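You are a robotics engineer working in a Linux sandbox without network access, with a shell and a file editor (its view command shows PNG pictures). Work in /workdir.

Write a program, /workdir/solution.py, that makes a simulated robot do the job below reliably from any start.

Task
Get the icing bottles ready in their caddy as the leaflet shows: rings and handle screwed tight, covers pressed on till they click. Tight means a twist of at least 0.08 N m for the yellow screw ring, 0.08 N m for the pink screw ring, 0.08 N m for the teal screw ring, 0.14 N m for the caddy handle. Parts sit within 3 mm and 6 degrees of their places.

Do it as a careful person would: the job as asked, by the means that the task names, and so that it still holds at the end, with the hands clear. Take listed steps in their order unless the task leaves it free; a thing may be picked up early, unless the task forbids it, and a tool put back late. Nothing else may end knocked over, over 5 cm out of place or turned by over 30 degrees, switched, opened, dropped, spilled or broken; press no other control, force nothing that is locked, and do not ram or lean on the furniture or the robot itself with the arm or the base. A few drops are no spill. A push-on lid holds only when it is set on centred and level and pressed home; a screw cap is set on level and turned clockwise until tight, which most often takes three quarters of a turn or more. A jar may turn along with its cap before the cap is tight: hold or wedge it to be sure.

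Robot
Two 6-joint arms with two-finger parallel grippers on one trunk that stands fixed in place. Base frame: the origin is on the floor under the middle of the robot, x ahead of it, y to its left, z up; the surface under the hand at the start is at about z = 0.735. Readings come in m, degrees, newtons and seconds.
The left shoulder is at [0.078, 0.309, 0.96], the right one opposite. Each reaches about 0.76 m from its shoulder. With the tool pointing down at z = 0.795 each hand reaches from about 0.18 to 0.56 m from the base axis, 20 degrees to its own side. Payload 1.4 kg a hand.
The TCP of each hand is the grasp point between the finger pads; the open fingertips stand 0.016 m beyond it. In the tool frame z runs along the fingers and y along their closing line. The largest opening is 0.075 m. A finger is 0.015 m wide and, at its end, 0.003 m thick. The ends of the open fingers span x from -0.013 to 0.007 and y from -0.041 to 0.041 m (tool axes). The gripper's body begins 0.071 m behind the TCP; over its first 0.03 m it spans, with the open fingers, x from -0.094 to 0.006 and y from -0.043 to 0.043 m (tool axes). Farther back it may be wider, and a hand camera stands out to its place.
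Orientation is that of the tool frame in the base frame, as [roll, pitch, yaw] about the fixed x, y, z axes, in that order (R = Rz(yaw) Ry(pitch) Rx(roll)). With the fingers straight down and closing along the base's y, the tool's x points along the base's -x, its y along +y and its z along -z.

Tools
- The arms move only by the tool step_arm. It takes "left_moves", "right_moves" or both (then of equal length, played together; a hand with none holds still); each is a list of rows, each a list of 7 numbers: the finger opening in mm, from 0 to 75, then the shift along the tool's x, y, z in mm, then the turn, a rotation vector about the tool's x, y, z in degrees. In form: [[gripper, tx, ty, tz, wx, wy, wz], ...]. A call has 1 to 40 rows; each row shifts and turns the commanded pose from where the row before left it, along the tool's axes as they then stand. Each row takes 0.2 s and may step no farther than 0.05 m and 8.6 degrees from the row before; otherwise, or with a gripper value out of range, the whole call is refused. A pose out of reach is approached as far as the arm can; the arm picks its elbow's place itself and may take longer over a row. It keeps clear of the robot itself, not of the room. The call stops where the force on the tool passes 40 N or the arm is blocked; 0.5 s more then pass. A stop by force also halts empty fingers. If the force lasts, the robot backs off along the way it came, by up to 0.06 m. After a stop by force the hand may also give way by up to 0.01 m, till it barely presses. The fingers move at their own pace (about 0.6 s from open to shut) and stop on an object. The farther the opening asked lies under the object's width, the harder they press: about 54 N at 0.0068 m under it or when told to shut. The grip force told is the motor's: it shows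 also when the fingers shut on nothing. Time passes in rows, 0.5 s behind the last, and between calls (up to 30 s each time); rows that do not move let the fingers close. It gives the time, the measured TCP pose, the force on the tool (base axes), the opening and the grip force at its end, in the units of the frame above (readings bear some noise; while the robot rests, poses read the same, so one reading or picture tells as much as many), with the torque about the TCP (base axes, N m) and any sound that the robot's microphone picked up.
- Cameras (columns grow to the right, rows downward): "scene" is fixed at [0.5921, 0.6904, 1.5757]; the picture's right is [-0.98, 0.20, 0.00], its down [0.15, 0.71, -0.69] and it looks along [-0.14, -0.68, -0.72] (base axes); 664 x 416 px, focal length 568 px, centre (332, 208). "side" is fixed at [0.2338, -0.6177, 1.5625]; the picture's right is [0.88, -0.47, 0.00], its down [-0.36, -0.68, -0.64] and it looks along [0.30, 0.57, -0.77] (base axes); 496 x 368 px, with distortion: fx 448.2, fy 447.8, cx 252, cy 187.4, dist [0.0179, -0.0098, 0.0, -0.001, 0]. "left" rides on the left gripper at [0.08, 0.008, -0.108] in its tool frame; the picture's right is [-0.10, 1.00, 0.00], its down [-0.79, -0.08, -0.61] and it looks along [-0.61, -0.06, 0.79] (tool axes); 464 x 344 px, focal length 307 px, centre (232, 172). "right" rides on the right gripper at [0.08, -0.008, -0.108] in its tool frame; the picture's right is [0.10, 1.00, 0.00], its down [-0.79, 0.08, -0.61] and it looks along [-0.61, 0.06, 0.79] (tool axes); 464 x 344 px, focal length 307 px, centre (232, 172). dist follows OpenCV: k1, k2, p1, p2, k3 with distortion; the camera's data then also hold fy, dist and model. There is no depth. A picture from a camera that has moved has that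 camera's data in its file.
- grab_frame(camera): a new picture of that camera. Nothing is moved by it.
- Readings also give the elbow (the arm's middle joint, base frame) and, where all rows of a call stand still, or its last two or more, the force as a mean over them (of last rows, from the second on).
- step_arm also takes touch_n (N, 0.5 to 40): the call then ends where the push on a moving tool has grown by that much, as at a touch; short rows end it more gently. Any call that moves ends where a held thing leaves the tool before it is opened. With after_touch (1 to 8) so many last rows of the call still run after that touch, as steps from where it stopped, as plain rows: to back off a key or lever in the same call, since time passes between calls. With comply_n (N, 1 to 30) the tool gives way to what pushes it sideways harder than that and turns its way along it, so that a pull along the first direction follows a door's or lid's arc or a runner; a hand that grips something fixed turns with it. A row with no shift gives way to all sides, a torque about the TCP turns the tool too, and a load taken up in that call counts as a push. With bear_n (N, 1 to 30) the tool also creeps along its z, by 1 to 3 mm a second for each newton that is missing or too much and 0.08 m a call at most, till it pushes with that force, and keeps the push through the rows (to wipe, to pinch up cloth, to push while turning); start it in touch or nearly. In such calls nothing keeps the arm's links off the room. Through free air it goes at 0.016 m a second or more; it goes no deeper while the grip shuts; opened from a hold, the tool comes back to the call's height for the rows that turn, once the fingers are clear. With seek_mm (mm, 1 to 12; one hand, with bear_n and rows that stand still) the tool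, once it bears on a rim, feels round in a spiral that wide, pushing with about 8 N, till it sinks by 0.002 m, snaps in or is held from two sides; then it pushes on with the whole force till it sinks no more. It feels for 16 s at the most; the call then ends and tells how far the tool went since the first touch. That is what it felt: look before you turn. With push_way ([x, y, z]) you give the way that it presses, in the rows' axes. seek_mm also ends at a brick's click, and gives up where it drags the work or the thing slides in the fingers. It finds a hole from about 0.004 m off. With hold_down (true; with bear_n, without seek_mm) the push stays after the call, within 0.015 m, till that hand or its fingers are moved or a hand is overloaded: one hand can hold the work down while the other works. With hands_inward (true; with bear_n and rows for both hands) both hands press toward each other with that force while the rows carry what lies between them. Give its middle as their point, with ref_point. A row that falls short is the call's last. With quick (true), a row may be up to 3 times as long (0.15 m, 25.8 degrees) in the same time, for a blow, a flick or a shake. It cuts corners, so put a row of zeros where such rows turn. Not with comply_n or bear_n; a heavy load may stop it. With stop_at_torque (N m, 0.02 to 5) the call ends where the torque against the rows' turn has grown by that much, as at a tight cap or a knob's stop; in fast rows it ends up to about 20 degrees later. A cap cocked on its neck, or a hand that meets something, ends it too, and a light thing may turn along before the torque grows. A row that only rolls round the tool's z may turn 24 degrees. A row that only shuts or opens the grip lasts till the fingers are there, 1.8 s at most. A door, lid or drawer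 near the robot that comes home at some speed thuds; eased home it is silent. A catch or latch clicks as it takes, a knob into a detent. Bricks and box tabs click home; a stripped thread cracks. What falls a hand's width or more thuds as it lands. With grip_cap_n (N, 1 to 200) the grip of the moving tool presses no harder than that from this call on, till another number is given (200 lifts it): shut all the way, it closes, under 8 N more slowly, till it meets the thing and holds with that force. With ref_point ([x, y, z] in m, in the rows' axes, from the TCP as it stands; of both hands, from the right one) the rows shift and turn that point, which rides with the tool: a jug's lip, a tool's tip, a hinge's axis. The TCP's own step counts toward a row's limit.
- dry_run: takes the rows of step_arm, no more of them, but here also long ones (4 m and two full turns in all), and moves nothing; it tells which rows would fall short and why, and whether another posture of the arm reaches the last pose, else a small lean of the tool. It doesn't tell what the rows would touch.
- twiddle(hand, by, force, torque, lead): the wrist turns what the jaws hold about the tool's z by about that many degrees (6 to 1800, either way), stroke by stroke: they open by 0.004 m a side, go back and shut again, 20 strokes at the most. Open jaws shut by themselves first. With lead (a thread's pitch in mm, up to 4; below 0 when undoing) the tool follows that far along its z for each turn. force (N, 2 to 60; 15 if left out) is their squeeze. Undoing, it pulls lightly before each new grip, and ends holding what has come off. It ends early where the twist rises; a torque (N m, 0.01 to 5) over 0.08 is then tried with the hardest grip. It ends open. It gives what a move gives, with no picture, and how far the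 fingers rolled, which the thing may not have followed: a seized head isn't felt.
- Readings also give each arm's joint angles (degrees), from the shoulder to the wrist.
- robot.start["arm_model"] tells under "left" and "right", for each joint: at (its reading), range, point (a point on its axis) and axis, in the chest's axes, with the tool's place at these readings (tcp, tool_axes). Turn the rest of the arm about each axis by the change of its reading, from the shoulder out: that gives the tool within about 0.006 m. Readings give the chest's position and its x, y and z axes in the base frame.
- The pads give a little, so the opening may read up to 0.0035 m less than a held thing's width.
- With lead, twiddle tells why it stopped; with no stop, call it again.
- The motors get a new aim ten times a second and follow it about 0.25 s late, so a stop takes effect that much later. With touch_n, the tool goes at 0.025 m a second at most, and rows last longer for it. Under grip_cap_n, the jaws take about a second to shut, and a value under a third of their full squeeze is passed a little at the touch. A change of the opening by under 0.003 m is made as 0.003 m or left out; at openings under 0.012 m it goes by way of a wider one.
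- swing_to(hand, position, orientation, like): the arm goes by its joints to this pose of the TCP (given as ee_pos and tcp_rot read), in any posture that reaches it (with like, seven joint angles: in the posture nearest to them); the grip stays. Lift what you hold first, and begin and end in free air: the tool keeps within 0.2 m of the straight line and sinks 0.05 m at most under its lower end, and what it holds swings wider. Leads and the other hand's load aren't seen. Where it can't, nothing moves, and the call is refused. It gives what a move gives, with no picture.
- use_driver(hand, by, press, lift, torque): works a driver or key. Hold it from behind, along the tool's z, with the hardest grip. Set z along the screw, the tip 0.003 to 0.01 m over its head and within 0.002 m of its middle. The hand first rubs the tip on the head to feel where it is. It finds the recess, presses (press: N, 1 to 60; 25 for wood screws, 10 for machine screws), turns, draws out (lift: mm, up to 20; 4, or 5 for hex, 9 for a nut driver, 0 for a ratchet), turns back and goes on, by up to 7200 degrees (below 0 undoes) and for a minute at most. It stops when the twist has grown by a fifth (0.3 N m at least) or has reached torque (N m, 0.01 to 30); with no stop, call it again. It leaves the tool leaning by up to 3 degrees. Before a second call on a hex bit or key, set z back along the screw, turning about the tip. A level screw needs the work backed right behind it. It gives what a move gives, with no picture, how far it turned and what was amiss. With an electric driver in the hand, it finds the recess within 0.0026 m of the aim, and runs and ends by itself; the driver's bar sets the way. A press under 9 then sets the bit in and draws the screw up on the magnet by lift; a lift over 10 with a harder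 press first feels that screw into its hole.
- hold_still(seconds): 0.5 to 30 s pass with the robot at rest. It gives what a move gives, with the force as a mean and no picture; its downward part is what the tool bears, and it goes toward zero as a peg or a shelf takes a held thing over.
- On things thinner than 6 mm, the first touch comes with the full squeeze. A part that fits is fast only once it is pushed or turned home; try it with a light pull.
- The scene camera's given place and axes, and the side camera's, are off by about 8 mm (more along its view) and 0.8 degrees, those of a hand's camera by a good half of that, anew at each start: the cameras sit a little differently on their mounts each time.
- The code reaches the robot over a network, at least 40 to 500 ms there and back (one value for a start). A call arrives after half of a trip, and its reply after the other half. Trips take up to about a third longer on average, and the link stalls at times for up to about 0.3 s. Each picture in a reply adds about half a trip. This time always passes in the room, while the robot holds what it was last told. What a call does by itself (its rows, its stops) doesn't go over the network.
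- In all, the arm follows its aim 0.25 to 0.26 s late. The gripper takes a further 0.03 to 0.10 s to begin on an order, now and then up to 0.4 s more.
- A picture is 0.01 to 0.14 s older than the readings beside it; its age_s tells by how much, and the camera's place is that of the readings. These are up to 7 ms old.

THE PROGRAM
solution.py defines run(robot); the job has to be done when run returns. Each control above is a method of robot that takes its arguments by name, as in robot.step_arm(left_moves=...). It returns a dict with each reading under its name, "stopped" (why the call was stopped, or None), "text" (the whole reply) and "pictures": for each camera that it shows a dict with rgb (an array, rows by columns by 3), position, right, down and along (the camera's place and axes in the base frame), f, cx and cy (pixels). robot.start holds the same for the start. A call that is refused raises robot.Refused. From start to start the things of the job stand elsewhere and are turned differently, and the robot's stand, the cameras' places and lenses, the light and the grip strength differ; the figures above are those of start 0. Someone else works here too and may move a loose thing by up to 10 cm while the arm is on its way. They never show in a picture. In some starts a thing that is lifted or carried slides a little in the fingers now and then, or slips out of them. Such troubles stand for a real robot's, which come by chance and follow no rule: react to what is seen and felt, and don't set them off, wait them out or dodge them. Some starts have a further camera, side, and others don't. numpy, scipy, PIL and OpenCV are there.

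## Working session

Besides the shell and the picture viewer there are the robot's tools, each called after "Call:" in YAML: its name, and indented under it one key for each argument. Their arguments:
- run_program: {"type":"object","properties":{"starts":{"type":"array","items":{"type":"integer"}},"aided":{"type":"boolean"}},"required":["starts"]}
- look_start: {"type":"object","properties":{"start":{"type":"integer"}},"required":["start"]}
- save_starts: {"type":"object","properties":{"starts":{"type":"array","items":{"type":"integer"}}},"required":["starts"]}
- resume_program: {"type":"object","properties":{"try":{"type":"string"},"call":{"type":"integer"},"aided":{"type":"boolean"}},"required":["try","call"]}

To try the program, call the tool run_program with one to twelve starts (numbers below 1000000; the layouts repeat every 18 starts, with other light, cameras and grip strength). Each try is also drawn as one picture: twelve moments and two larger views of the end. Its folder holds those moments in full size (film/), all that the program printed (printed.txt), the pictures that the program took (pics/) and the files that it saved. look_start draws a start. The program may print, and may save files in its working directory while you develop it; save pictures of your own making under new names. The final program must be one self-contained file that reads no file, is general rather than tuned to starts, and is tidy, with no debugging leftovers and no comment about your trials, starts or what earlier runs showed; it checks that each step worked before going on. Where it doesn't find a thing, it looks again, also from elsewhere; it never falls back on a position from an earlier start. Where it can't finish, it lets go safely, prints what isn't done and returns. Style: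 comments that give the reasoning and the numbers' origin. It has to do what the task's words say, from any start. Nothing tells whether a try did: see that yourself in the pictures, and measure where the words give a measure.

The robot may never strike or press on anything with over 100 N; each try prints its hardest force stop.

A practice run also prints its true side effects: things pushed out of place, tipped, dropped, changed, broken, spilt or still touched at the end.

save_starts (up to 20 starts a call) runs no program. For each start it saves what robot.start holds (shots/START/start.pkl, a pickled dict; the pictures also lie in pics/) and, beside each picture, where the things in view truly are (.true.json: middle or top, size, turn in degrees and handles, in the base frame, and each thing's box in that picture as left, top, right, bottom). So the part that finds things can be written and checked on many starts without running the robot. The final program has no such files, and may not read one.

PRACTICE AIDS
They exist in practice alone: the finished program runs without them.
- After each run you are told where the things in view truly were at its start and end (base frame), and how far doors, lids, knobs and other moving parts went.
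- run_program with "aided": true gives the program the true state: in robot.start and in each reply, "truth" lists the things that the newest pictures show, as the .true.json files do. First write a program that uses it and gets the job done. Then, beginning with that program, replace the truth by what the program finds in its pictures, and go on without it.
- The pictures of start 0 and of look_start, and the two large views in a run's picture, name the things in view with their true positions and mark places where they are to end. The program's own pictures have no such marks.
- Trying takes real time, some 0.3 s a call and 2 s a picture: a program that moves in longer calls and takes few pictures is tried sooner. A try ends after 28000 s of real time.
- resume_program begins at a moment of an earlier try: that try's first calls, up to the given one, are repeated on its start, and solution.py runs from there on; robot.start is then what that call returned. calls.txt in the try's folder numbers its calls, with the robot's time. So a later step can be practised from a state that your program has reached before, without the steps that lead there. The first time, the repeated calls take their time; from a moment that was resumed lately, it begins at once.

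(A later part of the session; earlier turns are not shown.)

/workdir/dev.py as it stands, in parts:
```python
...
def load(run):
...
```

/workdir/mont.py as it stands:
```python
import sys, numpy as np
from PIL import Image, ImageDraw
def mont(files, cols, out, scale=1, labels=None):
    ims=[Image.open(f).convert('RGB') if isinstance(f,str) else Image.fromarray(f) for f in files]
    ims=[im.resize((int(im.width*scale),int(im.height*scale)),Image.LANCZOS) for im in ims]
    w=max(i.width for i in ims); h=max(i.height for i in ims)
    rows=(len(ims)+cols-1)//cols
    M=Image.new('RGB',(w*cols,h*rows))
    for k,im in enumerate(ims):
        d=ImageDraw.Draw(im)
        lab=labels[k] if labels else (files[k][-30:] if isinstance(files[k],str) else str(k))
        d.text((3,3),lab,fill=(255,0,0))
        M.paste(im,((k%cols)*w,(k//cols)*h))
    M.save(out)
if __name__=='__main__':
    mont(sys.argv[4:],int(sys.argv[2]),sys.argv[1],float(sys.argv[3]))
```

```bash
cd /workdir; ls runs; ls runs/012_start3 runs/012_start3/fits; cat runs/012_start3/say.txt | cut -c1-230 | head -120; cat fake.py replay.py
```

```text
002_start4
003_start0
004_start1
004_start12
004_start3
005_start1
005_start12
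005_start3
005_start7
006_start0
006_start11
006_start12
006_start14
006_start15
006_start16
006_start17
006_start2
006_start4
006_start5
006_start6
006_start9
007_start0
007_start5
008_start0
009_start0
009_start5
010_start0
011_start0
011_start1
011_start10
011_start13
011_start2
011_start3
011_start4
011_start7
011_start8
012_start0
012_start3
runs/012_start3:
calls.txt
ck00_113.pkl
ck01_167.pkl
ck02_209.pkl
ck03_270.pkl
ck04_306.pkl
film
film.png
fits
log.pkl
pics
printed.txt
say.txt
solution.py

runs/012_start3/fits:
0116_0.jpg
0118_0.jpg
0128_0.jpg
0128_1.jpg
0131_0.jpg
0131_1.jpg
0140_0.jpg
0140_1.jpg
0147_0.jpg
0147_1.jpg
0150_0.jpg
0150_1.jpg
0159_0.jpg
0159_1.jpg
0163_0.jpg
0163_1.jpg
0167_0.jpg
0167_1.jpg
0172_0.jpg
0174_0.jpg
0189_0.jpg
0189_1.jpg
0192_0.jpg
0192_1.jpg
0201_0.jpg
0201_1.jpg
0205_0.jpg
0205_1.jpg
0209_0.jpg
0209_1.jpg
0213_0.jpg
0215_0.jpg
0225_0.jpg
0225_1.jpg
0228_0.jpg
0228_1.jpg
0231_0.jpg
0231_1.jpg
0240_0.jpg
0240_1.jpg
0247_0.jpg
0247_1.jpg
0250_0.jpg
0250_1.jpg
0253_0.jpg
0253_1.jpg
0262_0.jpg
0262_1.jpg
0266_0.jpg
0266_1.jpg
0270_0.jpg
0270_1.jpg
0274_0.jpg
0276_0.jpg
0286_0.jpg
0286_1.jpg
0289_0.jpg
0289_1.jpg
0292_0.jpg
0292_1.jpg
0298_0.jpg
0298_1.jpg
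0302_0.jpg
0302_1.jpg
0306_0.jpg
0306_1.jpg
0310_0.jpg
0312_0.jpg
missing []
== step 0 t 223 call 113
pick pink bottle left lean 16 cost 1.0 rest None
   fit@116 bot 0.30(173) fix [-0.3 -0.1 -1.0] | err [-0.8  0.6 -0.4] y63 t0 foot 0
  near [-0.5 -0.2 -0.1] [ 1.5 -1.0 -9.1]
   fit@118 bot 0.35(220) fix [-0.2 -0.2 -1.1] | err [-0.9  0.4 -0.3] y63 t0 foot 0
  at [-0.9  1.2 -0.0] [-0.7  0.2  0.2]
  grasp width 43.8 of 44.0 force 21.4 off [ 0.6 -1.3 -0.2 -0.4 -0.3 -0.2]
  lifted width 43.8 [-0.3  1.1 -2.4]
  watch d 0.27 angle 80 elev 22 free 25 cost 3.4
   fit@128 bot 0.41(197)/0.45(123) cad 0.63(91)/0.39(360) fix [-0.3  0.4 -1.1] [ 0.4  0.1 -0.1] | err [-1.4  0.6 -1.0] y-175 t2 foot 36
  over [ 0.6 -2.4 29.0 -0.3  2.1 -0.1] grip [ 1.4 -0.0  5.6 -0.1 -2.7 -0.2]
   fit@131 bot 0.42(198)/0.43(125) cad 0.58(86)/0.39(358) fix [-0.4  0.4 -1.9] [0.3 0.1 0.3] | err [-0.6 -0.1 -1.0] y-175 t0 foot 36
  over [-0.1 -0.4 28.0 -0.2 -0.0 -0.2] grip [-0.2 -0.0  0.2 -0.1  0.2  0.0]
  lined up False [ 0.6 -0.9 22.6 -0.3 -0.1 -0.2]
  dropped [ 1.0 -1.3 20.0 -0.5 -0.3 -0.2] [-1.9  0.5 -1.4]
   fit@140 bot 0.44(196)/0.43(99) cad 0.53(98)/0.39(360) fix [-0.4  0.1 -2.0] [-0.0  0.1  0.1] | err [-0.4  0.3 -0.9] y-175 t0 foot 28
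  seen [ 1.0 -1.0 20.0 -0.5 -0.3 -0.0]
  watch d 0.27 angle 79 elev 22 free 25 cost 2.8
   fit@147 bot 0.44(197)/0.54(126) cad 0.60(89)/0.41(356) fix [-0.2 -0.1 -1.6] [ 0.2 -0.0  0.2] | err [-0.5  0.9 -0.5] y-175 t2 foot 38
  over [-0.8 -0.2 31.5 -0.4  2.0  0.2] grip [ 0.0  0.0 -0.1  0.0  0.1 -0.1]
   fit@150 bot 0.44(198)/0.44(125) cad 0.58(88)/0.39(354) fix [-0.5  0.5 -2.0] [0.4 0.2 0.2] | err [-0.7  0.7 -0.3] y-175 t0 foot 35
  over [-1.0 -2.3 27.7 -0.3  0.0  0.3] grip [-0.1  0.0  0.1 -0.0  0.1 -0.0]
  lined up False [-1.7  1.4 27.2  0.5  0.0  0.2]
  dropped [ 0.6 -0.6 18.1 -0.1 -0.7  0.2] [-1.2  1.8 -1.7]
   fit@159 bot 0.44(198)/0.50(85) cad 0.49(100)/0.38(352) fix [-0.6  0.4 -1.8] [-0.2  0.1  0.5] | err [-0.2  0.0 -1.3] y-175 t0 foot 26
  seen [ 0.4 -0.5 17.7 -0.2 -0.8  0.3]
  lowered [ 0.1 -1.3 -0.7 -0.0 -0.2  0.0] [ 4.7 -2.8  0.8]
  pressed [ 0.1 -1.0 -0.8 -0.1 -0.1  0.0] [ 3.0 -2.2  5.9]
   fit@163 bot 0.41(156)/0.38(63) cad 0.44(156)/0.37(350) fix [-0.8  0.2 -2.1] [-0.3  0.1  0.2] | err [-0.6  0.3 -1.0] y-175 t0 foot 8
  seen [-0.3 -0.8 -0.0 -0.0  0.3  0.3]
   fit@167 bot 0.36(164)/0.40(118) cad 0.49(77)/0.38(349) fix [-1.3  0.3 -1.6] [-0.2  0.3  0.4] | err [-1.5 -0.1 -0.8] y-175 t0 foot 8
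  final [-0.5 -0.3  0.2  0.2  0.3  0.0]
== step 1 t 367 call 167
pick teal bottle left lean 8 cost 0.8 rest None
   fit@172 bot 0.22(204) fix [-0.1  0.1 -0.7] | err [-0.6 -0.0 -0.2] y119 t0 foot 0
  near [-0.1 -0.2 -0.1] [ 0.3 -0.5 -9.5]
   fit@174 bot 0.24(219) fix [ 0.2  0.1 -1.3] | err [ 0.3  1.1 -0.1] y119 t0 foot 0
  at [-0.9 -0.3 -2.1] [-1.2  0.4  0.9]
  grasp width 43.8 of 44.0 force 26.5 off [ 1.3  0.2  2.0  0.4  0.4 -1.0]
  lifted width 43.8 [ 0.5 -0.5 -3.3]
  watch d 0.30 angle 94 elev 22 free 25 cost 3.6
   fit@189 bot 0.37(196)/0.45(116) cad 0.55(151)/0.41(239) fix [-0.3 -0.2 -1.9] [ 0.7 -0.2  0.4] | err [-1.3  0.2 -0.5] y6 t1 foot 43
  over [-1.7 -2.8 35.6 -0.9  0.3  0.3] grip [ 0.9 -0.2  0.0  0.4 -0.1 -0.4]
   fit@192 bot 0.40(195)/0.47(115) cad 0.57(155)/0.41(231) fix [ 0.0 -0.1 -1.8] [ 0.6 -0.3  0.2] | err [-1.3  0.0 -0.3] y5 t1 foot 35
  over [-1.4 -1.7 27.7 -0.7  0.3  0.0] grip [-0.1 -0.0  0.2  0.1  0.1 -0.1]
  lined up False [ 1.3  0.7 26.3 -0.2 -0.2  0.0]
  dropped [-1.2 -1.1 16.9 -0.8  0.7  0.1] [-1.8  1.3 -1.7]
   fit@201 bot 0.26(164)/0.34(78) cad 0.46(169)/0.39(229) fix [-0.3  0.1 -2.0] [0.0 0.3 0.0] | err [-1.2  0.2  1.8] y5 t1 foot 21
  seen [ 0.4 -0.4 15.9 -0.3 -0.6 -0.2]
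  lowered [ 0.1 -0.2  2.3  0.0 -0.2 -0.3] [-2.5  2.3 -0.1]
  pressed [-0.0 -0.4  1.7  0.0 -0.1 -0.2] [0.0 1.5 5.2]
   fit@205 bot 0.35(154)/0.39(63) cad 0.53(181)/0.40(229) fix [-1.0  0.4 -2.6] [-0.2  0.5 -0.1] | err [-1.2 -0.3 -1.0] y5 t0 foot 8
  seen [ 1.0 -0.2  0.1  0.1 -0.6 -0.5]
   fit@209 bot 0.34(166)/0.35(109) cad 0.64(79)/0.41(229) fix [-0.6  0.6 -1.5] [-0.1  0.4 -0.3] | err [-1.3 -1.1 -2.1] y5 t0 foot 8
  final [ 0.8 -0.2 -1.1 -0.1  0.0 -0.1]
== step 2 t 459 call 209
pick yellow bottle left lean 8 cost 0.7 rest None
   fit@213 bot 0.34(205) fix [ 0.1  0.1 -0.9] | err [-1.1 -0.7 -0.1] y-12 t0 foot 0
  near [-0.3 -0.6  0.1] [ 2.0 -0.5 -8.9]
   fit@215 bot 0.39(218) fix [ 0.4  0.0 -1.0] | err [-0.6  0.1 -0.1] y-12 t0 foot 0
  at [-1.0  0.9 -1.8] [1.0 0.4 0.4]
  grasp width 43.8 of 44.0 force 21.7 off [ 1.4  0.7  1.6  0.3 -0.1 -0.4]
  lifted width 43.8 [ 0.7  0.3 -2.8]
  watch d 0.30 angle 62 elev 16 free 20 cost 3.9
   fit@225 bot 0.42(198)/0.27(132) cad 0.48(245)/0.38(215) fix [-0.6  0.2 -0.6] [0.4 0.3 0.7] | err [-0.7  0.0 -0.9] y5 t0 foot 44
  over [ 2.6  1.3 36.0  0.2 -0.2  0.1] grip [ 0.7 -0.0 -0.3  0.0 -0.1 -0.2]
   fit@228 bot 0.44(198)/0.42(130) cad 0.46(204)/0.37(194) fix [ 0.2 -0.6 -0.9] [-0.2  0.1  0.5] | err [-0.9  0.7 -0.6] y5 t1 foot 35
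  over [ 1.3  3.4 27.4  0.6 -0.5  0.0] grip [-0.1  0.0  0.1 -0.0  0.0 -0.1]
   fit@231 bot 0.44(198)/0.42(110) cad 0.53(246)/0.39(194) fix [-0.5 -0.8 -1.4] [-0.3  0.3  0.5] | err [-1.3 -0.3 -0.5] y5 t0 foot 34
  over [ 1.2 -0.1 26.5  0.3 -0.2  0.3] grip [-0.1 -0.0  0.1  0.0  0.1 -0.0]
  lined up False [-1.9 -2.1 26.9  0.0  0.5  0.2]
  dropped [ 0.2  0.3 19.2  0.8 -0.2  0.3] [-0.8  1.4 -1.3]
   fit@240 bot 0.46(197)/0.36(72) cad 0.49(249)/0.35(185) fix [-0.2 -0.8 -1.1] [-1.8 -0.2 -0.2] | err [-0.2 -0.4 -1.1] y5 t1 foot 27
  seen [ 0.6  0.3 19.0  0.5 -0.2  0.5]
  watch d 0.30 angle 62 elev 16 free 20 cost 3.7
   fit@247 bot 0.42(197)/0.32(137) cad 0.51(240)/0.38(207) fix [ 0.3 -0.3 -0.8] [ 0.9 -0.5  0.6] | err [-0.5  0.1 -0.5] y5 t0 foot 44
  over [ 1.6  3.1 36.5  0.1 -0.3  0.5] grip [ 0.2  0.0 -0.2 -0.0  0.1 -0.1]
   fit@250 bot 0.42(197)/0.42(129) cad 0.51(242)/0.38(189) fix [ 0.1  0.2 -1.2] [ 1.0 -0.4  0.5] | err [-0.8  0.5 -0.8] y5 t1 foot 35
  over [ 3.2  2.2 27.2  0.4 -0.5  0.3] grip [ 0.0 -0.0 -0.0 -0.0 -0.0 -0.0]
   fit@253 bot 0.41(197)/0.38(111) cad 0.52(243)/0.41(189) fix [ 0.5 -0.3 -1.3] [ 0.7 -0.2  0.6] | err [-1.5  0.3 -0.8] y4 t0 foot 35
  over [-0.1  1.1 27.2  0.1 -0.1 -0.3] grip [-0.1 -0.0  0.1  0.1  0.1 -0.0]
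  lined up False [-2.3 -2.8 26.9 -0.7  0.2 -0.3]
  dropped [ 0.1 -0.1 19.0  0.2 -0.5 -0.3] [ 0.7 -0.3  0.6]
   fit@262 bot 0.47(196)/0.36(71) cad 0.54(249)/0.41(185) fix [ 0.6 -0.1 -1.3] [ 0.9 -0.5  0.4] | err [-1.2  0.5 -1.1] y4 t1 foot 27
  seen [ 0.7 -0.8 18.8  0.1 -0.5 -0.3]
  lowered [ 0.1 -0.6  2.1 -0.2 -0.1 -0.1] [-0.5 -0.3 -1.6]
  pressed [ 0.2 -0.4 -0.3 -0.2 -0.0  0.0] [-0.1  1.1  4.4]
   fit@266 bot 0.46(156)/0.40(54) cad 0.45(227)/0.41(187) fix [ 0.5 -0.2 -1.2] [ 0.8 -0.2  0.3] | err [-1.5  0.3 -0.9] y5 t0 foot 8
  seen [-0.2 -1.6  0.1 -1.5  0.0  0.3]
   fit@270 bot 0.55(165)/0.25(87) cad 0.60(240)/0.39(185) fix [ 0.4  0.2 -1.4] [ 0.9 -0.4  0.1] | err [-1.7 -0.3 -1.6] y5 t0 foot 8
  final [-0.5 -0.2 -0.6 -0.4 -0.1  0.5]
== step 3 t 566 call 270
pick nozzle left lean 20 cost 1.0 rest None
   fit@274 noz 0.43(110) fix [-0.3 -0.3  0.0] | err [-1.5  1.4  0.0] y-172 t0 foot 0
  near [-0.2 -0.5 -0.2] [ 2.4 -0.3 -8.8]
   fit@276 noz 0.49(123) fix [-0.5 -0.4  0.0] | err [-1.7  0.8  0.0] y-172 t0 foot 0
  at [ 0.7 -0.3  1.7] [-1.4  1.7 -0.4]
  grasp width 17.5 of 17.9 force 13.8 off [-2.1  0.2 -1.9  0.0 -0.5  0.2]
  lifted width 17.5 [ 2.5 -0.6 -0.3]
  watch d 0.24 angle 85 elev 10 free 22 cost 2.9
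   fit@286 noz 0.58(87)/0.30(27) cad 0.67(51)/0.55(20) bot 0.37(127)/0.28(116) fix [-0.5 -0.2 -0.3] [-0.1 -0.6 -0.4] | err [-1.3  0.2  0.2] y-167 t0 foot 123
  over [-1.3 -0.6 22.8  1.1  1.8  1.4] grip [ 0.4 -0.0  1.0 -0.2  1.7  0.0]
   fit@289 noz 0.57(85)/0.29(26) cad 0.66(56)/0.56(20) bot 0.34(123)/0.28(117) fix [-0.6  0.2 -0.7] [-0.2 -0.5 -0.4] | err [-1.6  0.0 -0.2] y-168 t1 foot 117
  over [ 0.0  1.1 16.4  0.9  1.1  0.2] grip [-0.1  0.0  0.2 -0.1  0.9  0.0]
   fit@292 noz 0.58(86)/0.41(27) cad 0.65(60)/0.54(20) bot 0.38(111)/0.26(110) fix [-0.5 -0.3 -1.1] [-0.6 -0.6 -0.6] | err [-1.9  0.6 -0.7] y-169 t2 foot 113
  over [-2.6  0.4 13.1  0.7  1.0 -0.5] grip [-0.2 -0.0  0.3 -0.1  1.1  0.0]
  lined up True [ 1.5 -0.9 14.3  0.5  0.0 -0.1]
  dropped [-0.1  0.6  4.5  1.2  0.9 -0.1] [-0.9  0.9 -0.6]
   fit@298 noz 0.55(85)/0.46(26) cad 0.67(71)/0.58(18) bot 0.35(100)/0.28(91) fix [ 0.2 -0.4 -1.0] [-0.8 -1.0 -0.7] | err [-2.0  0.9 -0.7] y-168 t2 foot 104
  seen [-0.1  0.7  4.0  1.3  0.9  0.0]
  lowered [-0.4 -0.5  1.1  0.2  0.1  0.1] [ 1.9 -2.0  0.6]
  pressed [ 0.0 -0.8 -0.5 -0.1 -0.2  0.1] [ 0.4 -1.3  6.1]
   fit@302 noz 0.47(87)/0.34(26) cad 0.46(65)/0.49(18) bot 0.36(102)/0.24(88) fix [-0.4 -0.4 -2.1] [-0.5 -0.6 -0.3] | err [-3.6  1.1 -0.1] y-168 t0 foot 102
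  seen [ 0.4 -0.2  1.8 -0.6 -0.3  0.0]
   fit@306 noz 0.34(108)/0.33(62) cad 0.77(15)/0.24(18) bot 0.32(86)/0.24(88) fix [-0.1 -0.3 -2.2] [-0.0 -0.6  0.1] | err [-3.5  1.7 -2.1] y-168 t0 foot 102
  final [ 0.1 -0.1 -0.6 -1.3 -0.5 -0.0]
== step 4 t 626 call 306
pick nozzle left lean 4 cost 0.5 rest None
   fit@310 noz 0.40(90) fix [0.2 0.2 0.3] | err [-1.2  1.3 -0.0] y108 t0 foot 0
"""a crude stand-in for the robot, to catch coding errors"""
from dev import *
class Fake:
    class Refused(Exception): pass
    def __init__(s,G,start,room=None):
        s.G=G; s.start=pickle.load(open(f'/workdir/shots/{start}/start.pkl','rb'))
        s.r=dict(s.start); s.r.update(stopped=None,text=''); s.cmd={}; s.t=0; s.n=0; s.ch={'left':G['Chain'](-1),'right':G['Chain'](1)}; s.last=s.r
        for h in s.ch:
            T=G['shift'](*s.r[h+'_ee_pos']); T[:3,:3]=G['Rotation'].from_euler('xyz',s.r[h+'_tcp_rot'],degrees=True).as_matrix(); s.cmd[h]=T
        s.q={h:s.ch[h].ik(T) for h,T in s.cmd.items()}
    def adopt(s,room):
        for a in room.arms: s.cmd[a.hand]=a.command; s.q[a.hand]=a.read; s.upd(a.hand); a.robot=s; s.r[a.hand+'_width']=a.width
    def note(s,*a): pass
    def upd(s,h):
        G=s.G; t=G['weight_torques'](s.ch[h],s.q[h]); c=s.ch[h].ik(s.cmd[h])-G['BAND_MIDDLE'][0]-G['BAND_MIDDLE'][1]*t; assert np.isfinite(c).all(); B=(G['BAND'][0]+G['BAND'][1]*np.abs(t))*1.08
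        s.q[h]=np.clip(s.q[h],c-B,c+B); T=s.ch[h].fk(s.q[h]); s.r[h+'_ee_pos']=T[:3,3]; s.r[h+'_tcp_rot']=G['Rotation'].from_matrix(T[:3,:3]).as_euler('xyz',degrees=True)
    def step_arm(s,**k):
        s.n+=1
        for h in s.cmd:
            for row in k.get(h+'_moves',[]):
                row=np.array(row); assert np.linalg.norm(row[1:4])<=50 and np.linalg.norm(row[4:])<=8.6,row
                s.cmd[h]=s.cmd[h]@s.G['nudge'](np.r_[row[1:4]/1000,np.radians(row[4:])]); s.upd(h); s.r[h+'_width']=row[0]/1000; s.t+=0.2
        s.t+=0.7; s.r['time_s']=s.t; return dict(s.r)
    def swing_to(s,hand,position,orientation,like=None):
        T=s.G['shift'](*position); T[:3,:3]=s.G['Rotation'].from_euler('xyz',orientation,degrees=True).as_matrix(); s.cmd[hand]=T; s.upd(hand); return dict(s.r)
    def grab_frame(s,camera): return dict(s.start)
if __name__=='__main__':
    G=lib('spy'); import time; globals().update({k:v for k,v in G.items() if not k.startswith('__')})
    t=time.time(); f=Fake(G,0); room=Room(f)
    for a in room.arms: a.swing(a.read)
    cells=cells_in((0.2, -0.5), (0.79, 0.51), 0.03); fp=[]
    pics=look_over(room,cells,18,finger_pictures=fp); print(f.n,f.t,time.time()-t,len(fp))
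    n=sum((in_sight(p,cells,p.hiders)&(norm(cells-p.eye)<0.48)&((p.eye[2]-TABLE_Z)/norm(cells-p.eye)>0.55)).astype(int) for p in pics)
    for r in n.reshape(20,-1)[::-1]: print(''.join(str(min(k,9)) for k in r[::-1]))
    for a in room.arms: look_round(room,a,np.array([0.5,0.03,0.75]))
    print(f.n,f.t,time.time()-t)
    a=room.arms[1]; room.margin=0.0; room.travel(a,a.chain.ik(shift(0.5,0,0.95)@leaning(0.6,0.6))); Gl=shift(0.002,0.001,-0.005)@a.T; pt=np.array([0,0,0.02]); n=f.n
    print(a.line_up(Gl,pt,0.3*MM),f.n-n,a.drop(Gl,pt),(apply(Gl,pt)-apply(a.T,pt))/MM)
from fake import *
class Replay:
    """answers with a run's logged replies; strict=False lets the arguments differ"""
    class Refused(Exception): pass
    class End(BaseException): pass
    def __init__(s,run,skip=0):
        s.run=run; s.L=[x for x in load(run) if x[0]!='note']; s.start=s.last=with_rgb(run,s.L[0][2]); s.i=skip; s.truth=s.start.get('truth'); s.off=None
    @property
    def n(s): return s.i
    def note(s,*a): pass
    def __getattr__(s,name):
        if name.startswith('_'): raise AttributeError(name)
        def call(**k):
            s.i+=1
            if s.i>=len(s.L): raise s.End('log ends')
            n,a,r=s.L[s.i]
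            if n=='refused': raise s.Refused(r[1])
            if n!=name or set(a)!=set(k): raise s.End(f'call {s.i}: {name} {list(k)} but logged {n} {list(a)}')
            if 'time_s' in r: s.last=r
            if name=='grab_frame' and r.get('truth'): s.truth=r['truth']
            return with_rgb(s.run,r)
        return call
```

View /workdir/start0/pics/000_scene.png

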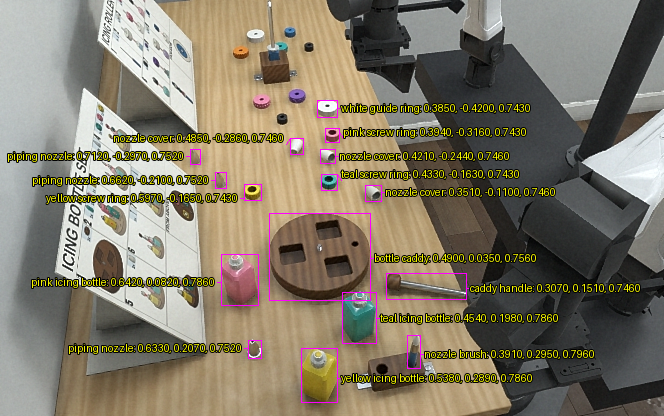

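```bash
cd /workdir; cat dev.py; cat r5.py; python3 - <<'E'
from dev import *
L=load('012_start3')
for x in L[160:163]:
    print(x[0],list(x[2].keys()))
    print([(t['name'],t['centre'],t['yaw']) for t in x[2].get('truth',[]) if 'pink ic' in t['name']])
print(L[161][2]['text'])
print([t for t in L[163][2]['truth']][:2])
for i in (157,158,159,160,161,162): print(L[i][0],[(t['centre'],t['foot_top_z']) for t in L[i][2].get('truth',[]) if 'pink ic' in t['name']])
E
cat runs/012_start3/printed.txt | tail -30 | cut -c1-300
```

```text
import pickle,sys,json,glob,os
os.environ.setdefault('OMP_NUM_THREADS','1')
import numpy as np, cv2
from PIL import Image
from mont import mont
np.set_printoptions(precision=3,suppress=True,linewidth=170)
def lib(*names):
    g={'__name__':'sol'}
    for f in sorted(glob.glob('/workdir/src/[a-z]_*.py'))+['/workdir/src/%s.py'%n for n in names]: exec(compile(open(f).read(),f,'exec'),g)
    return g
def load(run):
    out=[]
    with open(f'/workdir/runs/{run}/log.pkl','rb') as f:
        try:
            while True: out.append(pickle.load(f))
        except (EOFError,pickle.UnpicklingError): pass
    files={}
    for p in sorted(glob.glob(f'/workdir/runs/{run}/pics/*.png'),key=lambda p:int(os.path.basename(p).split('_')[0])): files.setdefault(p.split('_')[-1][:-4],[]).append(p)
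    for x in out:
        if x[0] not in('note','refused'):
            for c,d in x[2].get('pictures',{}).items():
                if files.get(c): d['file']=files[c].pop(0)
    return out
def with_rgb(run,r):
    r=dict(r); r['pictures']={c:dict(d,rgb=np.array(Image.open(d['file']).convert('RGB'))) for c,d in r.get('pictures',{}).items()}
    return r
def runs(n): return sorted((os.path.basename(p) for p in glob.glob('/workdir/runs/%03d_*'%n)),key=lambda s:int(s.split('start')[1]))
def overlay(G,pic,bodies,others=(),box=None,out=640,flip=True,gamma=1.0,focus=None,pad=24):
    pts=[];foc=[]
    for b in bodies:
        P,N,K=G['outline'](pic,b,others)
        if len(P):
            pts.append(pic.project(G['apply'](b.T,P))[0])
            if focus is None or b in focus: foc.append(pts[-1])
    pts=np.vstack(pts) if pts else np.zeros((0,2))
    if box=='auto' and foc:
        foc=np.vstack(foc); lo,hi=foc.min(0),foc.max(0); m=(lo+hi)/2; w=max(hi-lo)+pad; box=(m[0]-w/2,m[1]-w/2,w,w)
    if box is None or box=='auto': box=(0,0,*pic.size)
    s=out/box[2]
    M=np.array([[s,0,-box[0]*s],[0,s,-box[1]*s]])
    im=cv2.warpAffine(np.ascontiguousarray((255*(pic.rgb/255.)**gamma).astype('uint8')),M,(out,int(box[3]*s)),flags=cv2.INTER_CUBIC)
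    for p in pts:
        q=(p-box[:2])*s
        if np.abs(q).max()<5000: cv2.circle(im,(int(q[0]*16),int(q[1]*16)),12,(255,0,0),-1,cv2.LINE_AA,4)
    return np.ascontiguousarray(im[::-1,::-1]) if flip else im
from replay import *
G=lib('spy','exp6'); globals().update({k:v for k,v in G.items() if not k.startswith('__') and k not in('load','runs')})
os.chdir('/workdir/tmp'); f=Fake(G,0); f.truth=None; f.r['time_s']=0
room,pics=undump('/workdir/runs/011_start0/survey.pkl',f); map_table(room,pics); f.adopt(room); room.seats=seats_in_order(room.parts)
ex=G['examine']
def examine(room,pictures,parts,reaches=None):
    pairs=[(p,b) for b in parts for p in pictures]; say_fit(room,pairs,fit(pairs,room.parts,())); return {p:1 for p in parts}
G['examine']=examine
gr=G['grasp']
def grasp(arm,part,hold,width,sq):
    sf=arm.set_fingers; arm.set_fingers=lambda o,**k: sf(width); r=gr(arm,part,hold,width,sq); del arm.set_fingers; return r
G['grasp']=grasp; f.r.update({h+'_grip_force':0 for h in('left','right')})
main(f,room)
step_arm ['stopped', 'text', 'time_s', 'left_ee_pos', 'left_tcp_rot', 'left_contact_force', 'left_wrist_torque', 'left_width', 'left_grip_force', 'left_joint angles', 'left_elbow', 'right_ee_pos', 'right_tcp_rot', 'right_contact_force', 'right_wrist_torque', 'right_width', 'right_grip_force', 'right_joint angles', 'right_elbow', "left joints allow a turn about the tool's z of", 'chest position', 'chest axes', 'truth', 'pictures', 'cpu', 'n']
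[('pink icing bottle', [0.478, 0.011, 0.794], -175.0)]
step_arm ['stopped', 'text', 'time_s', 'left_ee_pos', 'left_tcp_rot', 'left_contact_force', 'left_wrist_torque', 'left_width', 'left_grip_force', 'left_joint angles', 'left_elbow', 'left hand out of reach, approached as far as the arm can', 'right_ee_pos', 'right_tcp_rot', 'right_contact_force', 'right_wrist_torque', 'right_width', 'right_grip_force', 'right_joint angles', 'right_elbow', "left joints allow a turn about the tool's z of", 'chest position', 'chest axes', 'truth', 'pictures', 'cpu', 'n']
[('pink icing bottle', [0.478, 0.011, 0.794], -175.0)]
grab_frame ['stopped', 'text', 'taken', 'truth', 'pictures', 'cpu', 'n']
[('pink icing bottle', [0.478, 0.011, 0.794], -175.0)]
time_s: 361.7
left_ee_pos: [0.4757, 0.0085, 0.8116]
left_tcp_rot: [-179.8, 13.3, -178.7]
left_contact_force: [3.0, -2.2, 5.9]
left_wrist_torque: [0.11, 0.21, -0.02]
left_width: 0.0438
left_grip_force: 21.1
left_joint angles: [34.7, 59.5, 0.0, 52.9, 56.7, 97.6, 35.3]
left_elbow: [0.2631, 0.159, 1.0939]
left hand out of reach, approached as far as the arm can: row 1 (row 1: the arm would meet the other arm; short by 0.013 m and 1.0 degrees)
right_ee_pos: [0.5014, -0.1009, 0.8486]
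right_tcp_rot: [-176.2, 41.9, -78.1]
right_contact_force: [-0.4, 0.2, 0.2]
right_wrist_torque: [-0.01, 0.0, 0.0]
right_width: 0.0745
right_grip_force: 0.1
right_joint angles: [15.1, 45.9, 0.0, 73.7, 52.5, 48.6, -82.3]
right_elbow: [0.262, -0.245, 1.1441]
left joints allow a turn about the tool's z of: [0.0, -80.0]
chest position: [-0.0002, -0.0001, 0.96]
chest axes: [[1.0, 0.0, 0.0001], [0.0, 1.0, 0.0], [-0.0001, 0.0, 1.0]]
[{'name': 'bottle caddy', 'centre': [0.427, 0.005, 0.756], 'size': [0.188, 0.191, 0.042], 'yaw': -85.0, 'tilt': 0, 'foot_top_z': [0.735, 0.777]}, {'name': 'yellow icing bottle', 'centre': [0.338, 0.195, 0.786], 'size': [0.044, 0.044, 0.102], 'yaw': -12.0, 'tilt': 0, 'foot_top_z': [0.735, 0.837]}]
step_arm [([0.478, 0.011, 0.812], [0.761, 0.863])]
grab_frame [([0.478, 0.011, 0.812], [0.761, 0.863])]
grab_frame [([0.478, 0.011, 0.812], [0.761, 0.863])]
step_arm [([0.478, 0.011, 0.794], [0.743, 0.845])]
step_arm [([0.478, 0.011, 0.794], [0.743, 0.845])]
grab_frame [([0.478, 0.011, 0.794], [0.743, 0.845])]
Trouble('the right arm was stopped on its way: None')
```

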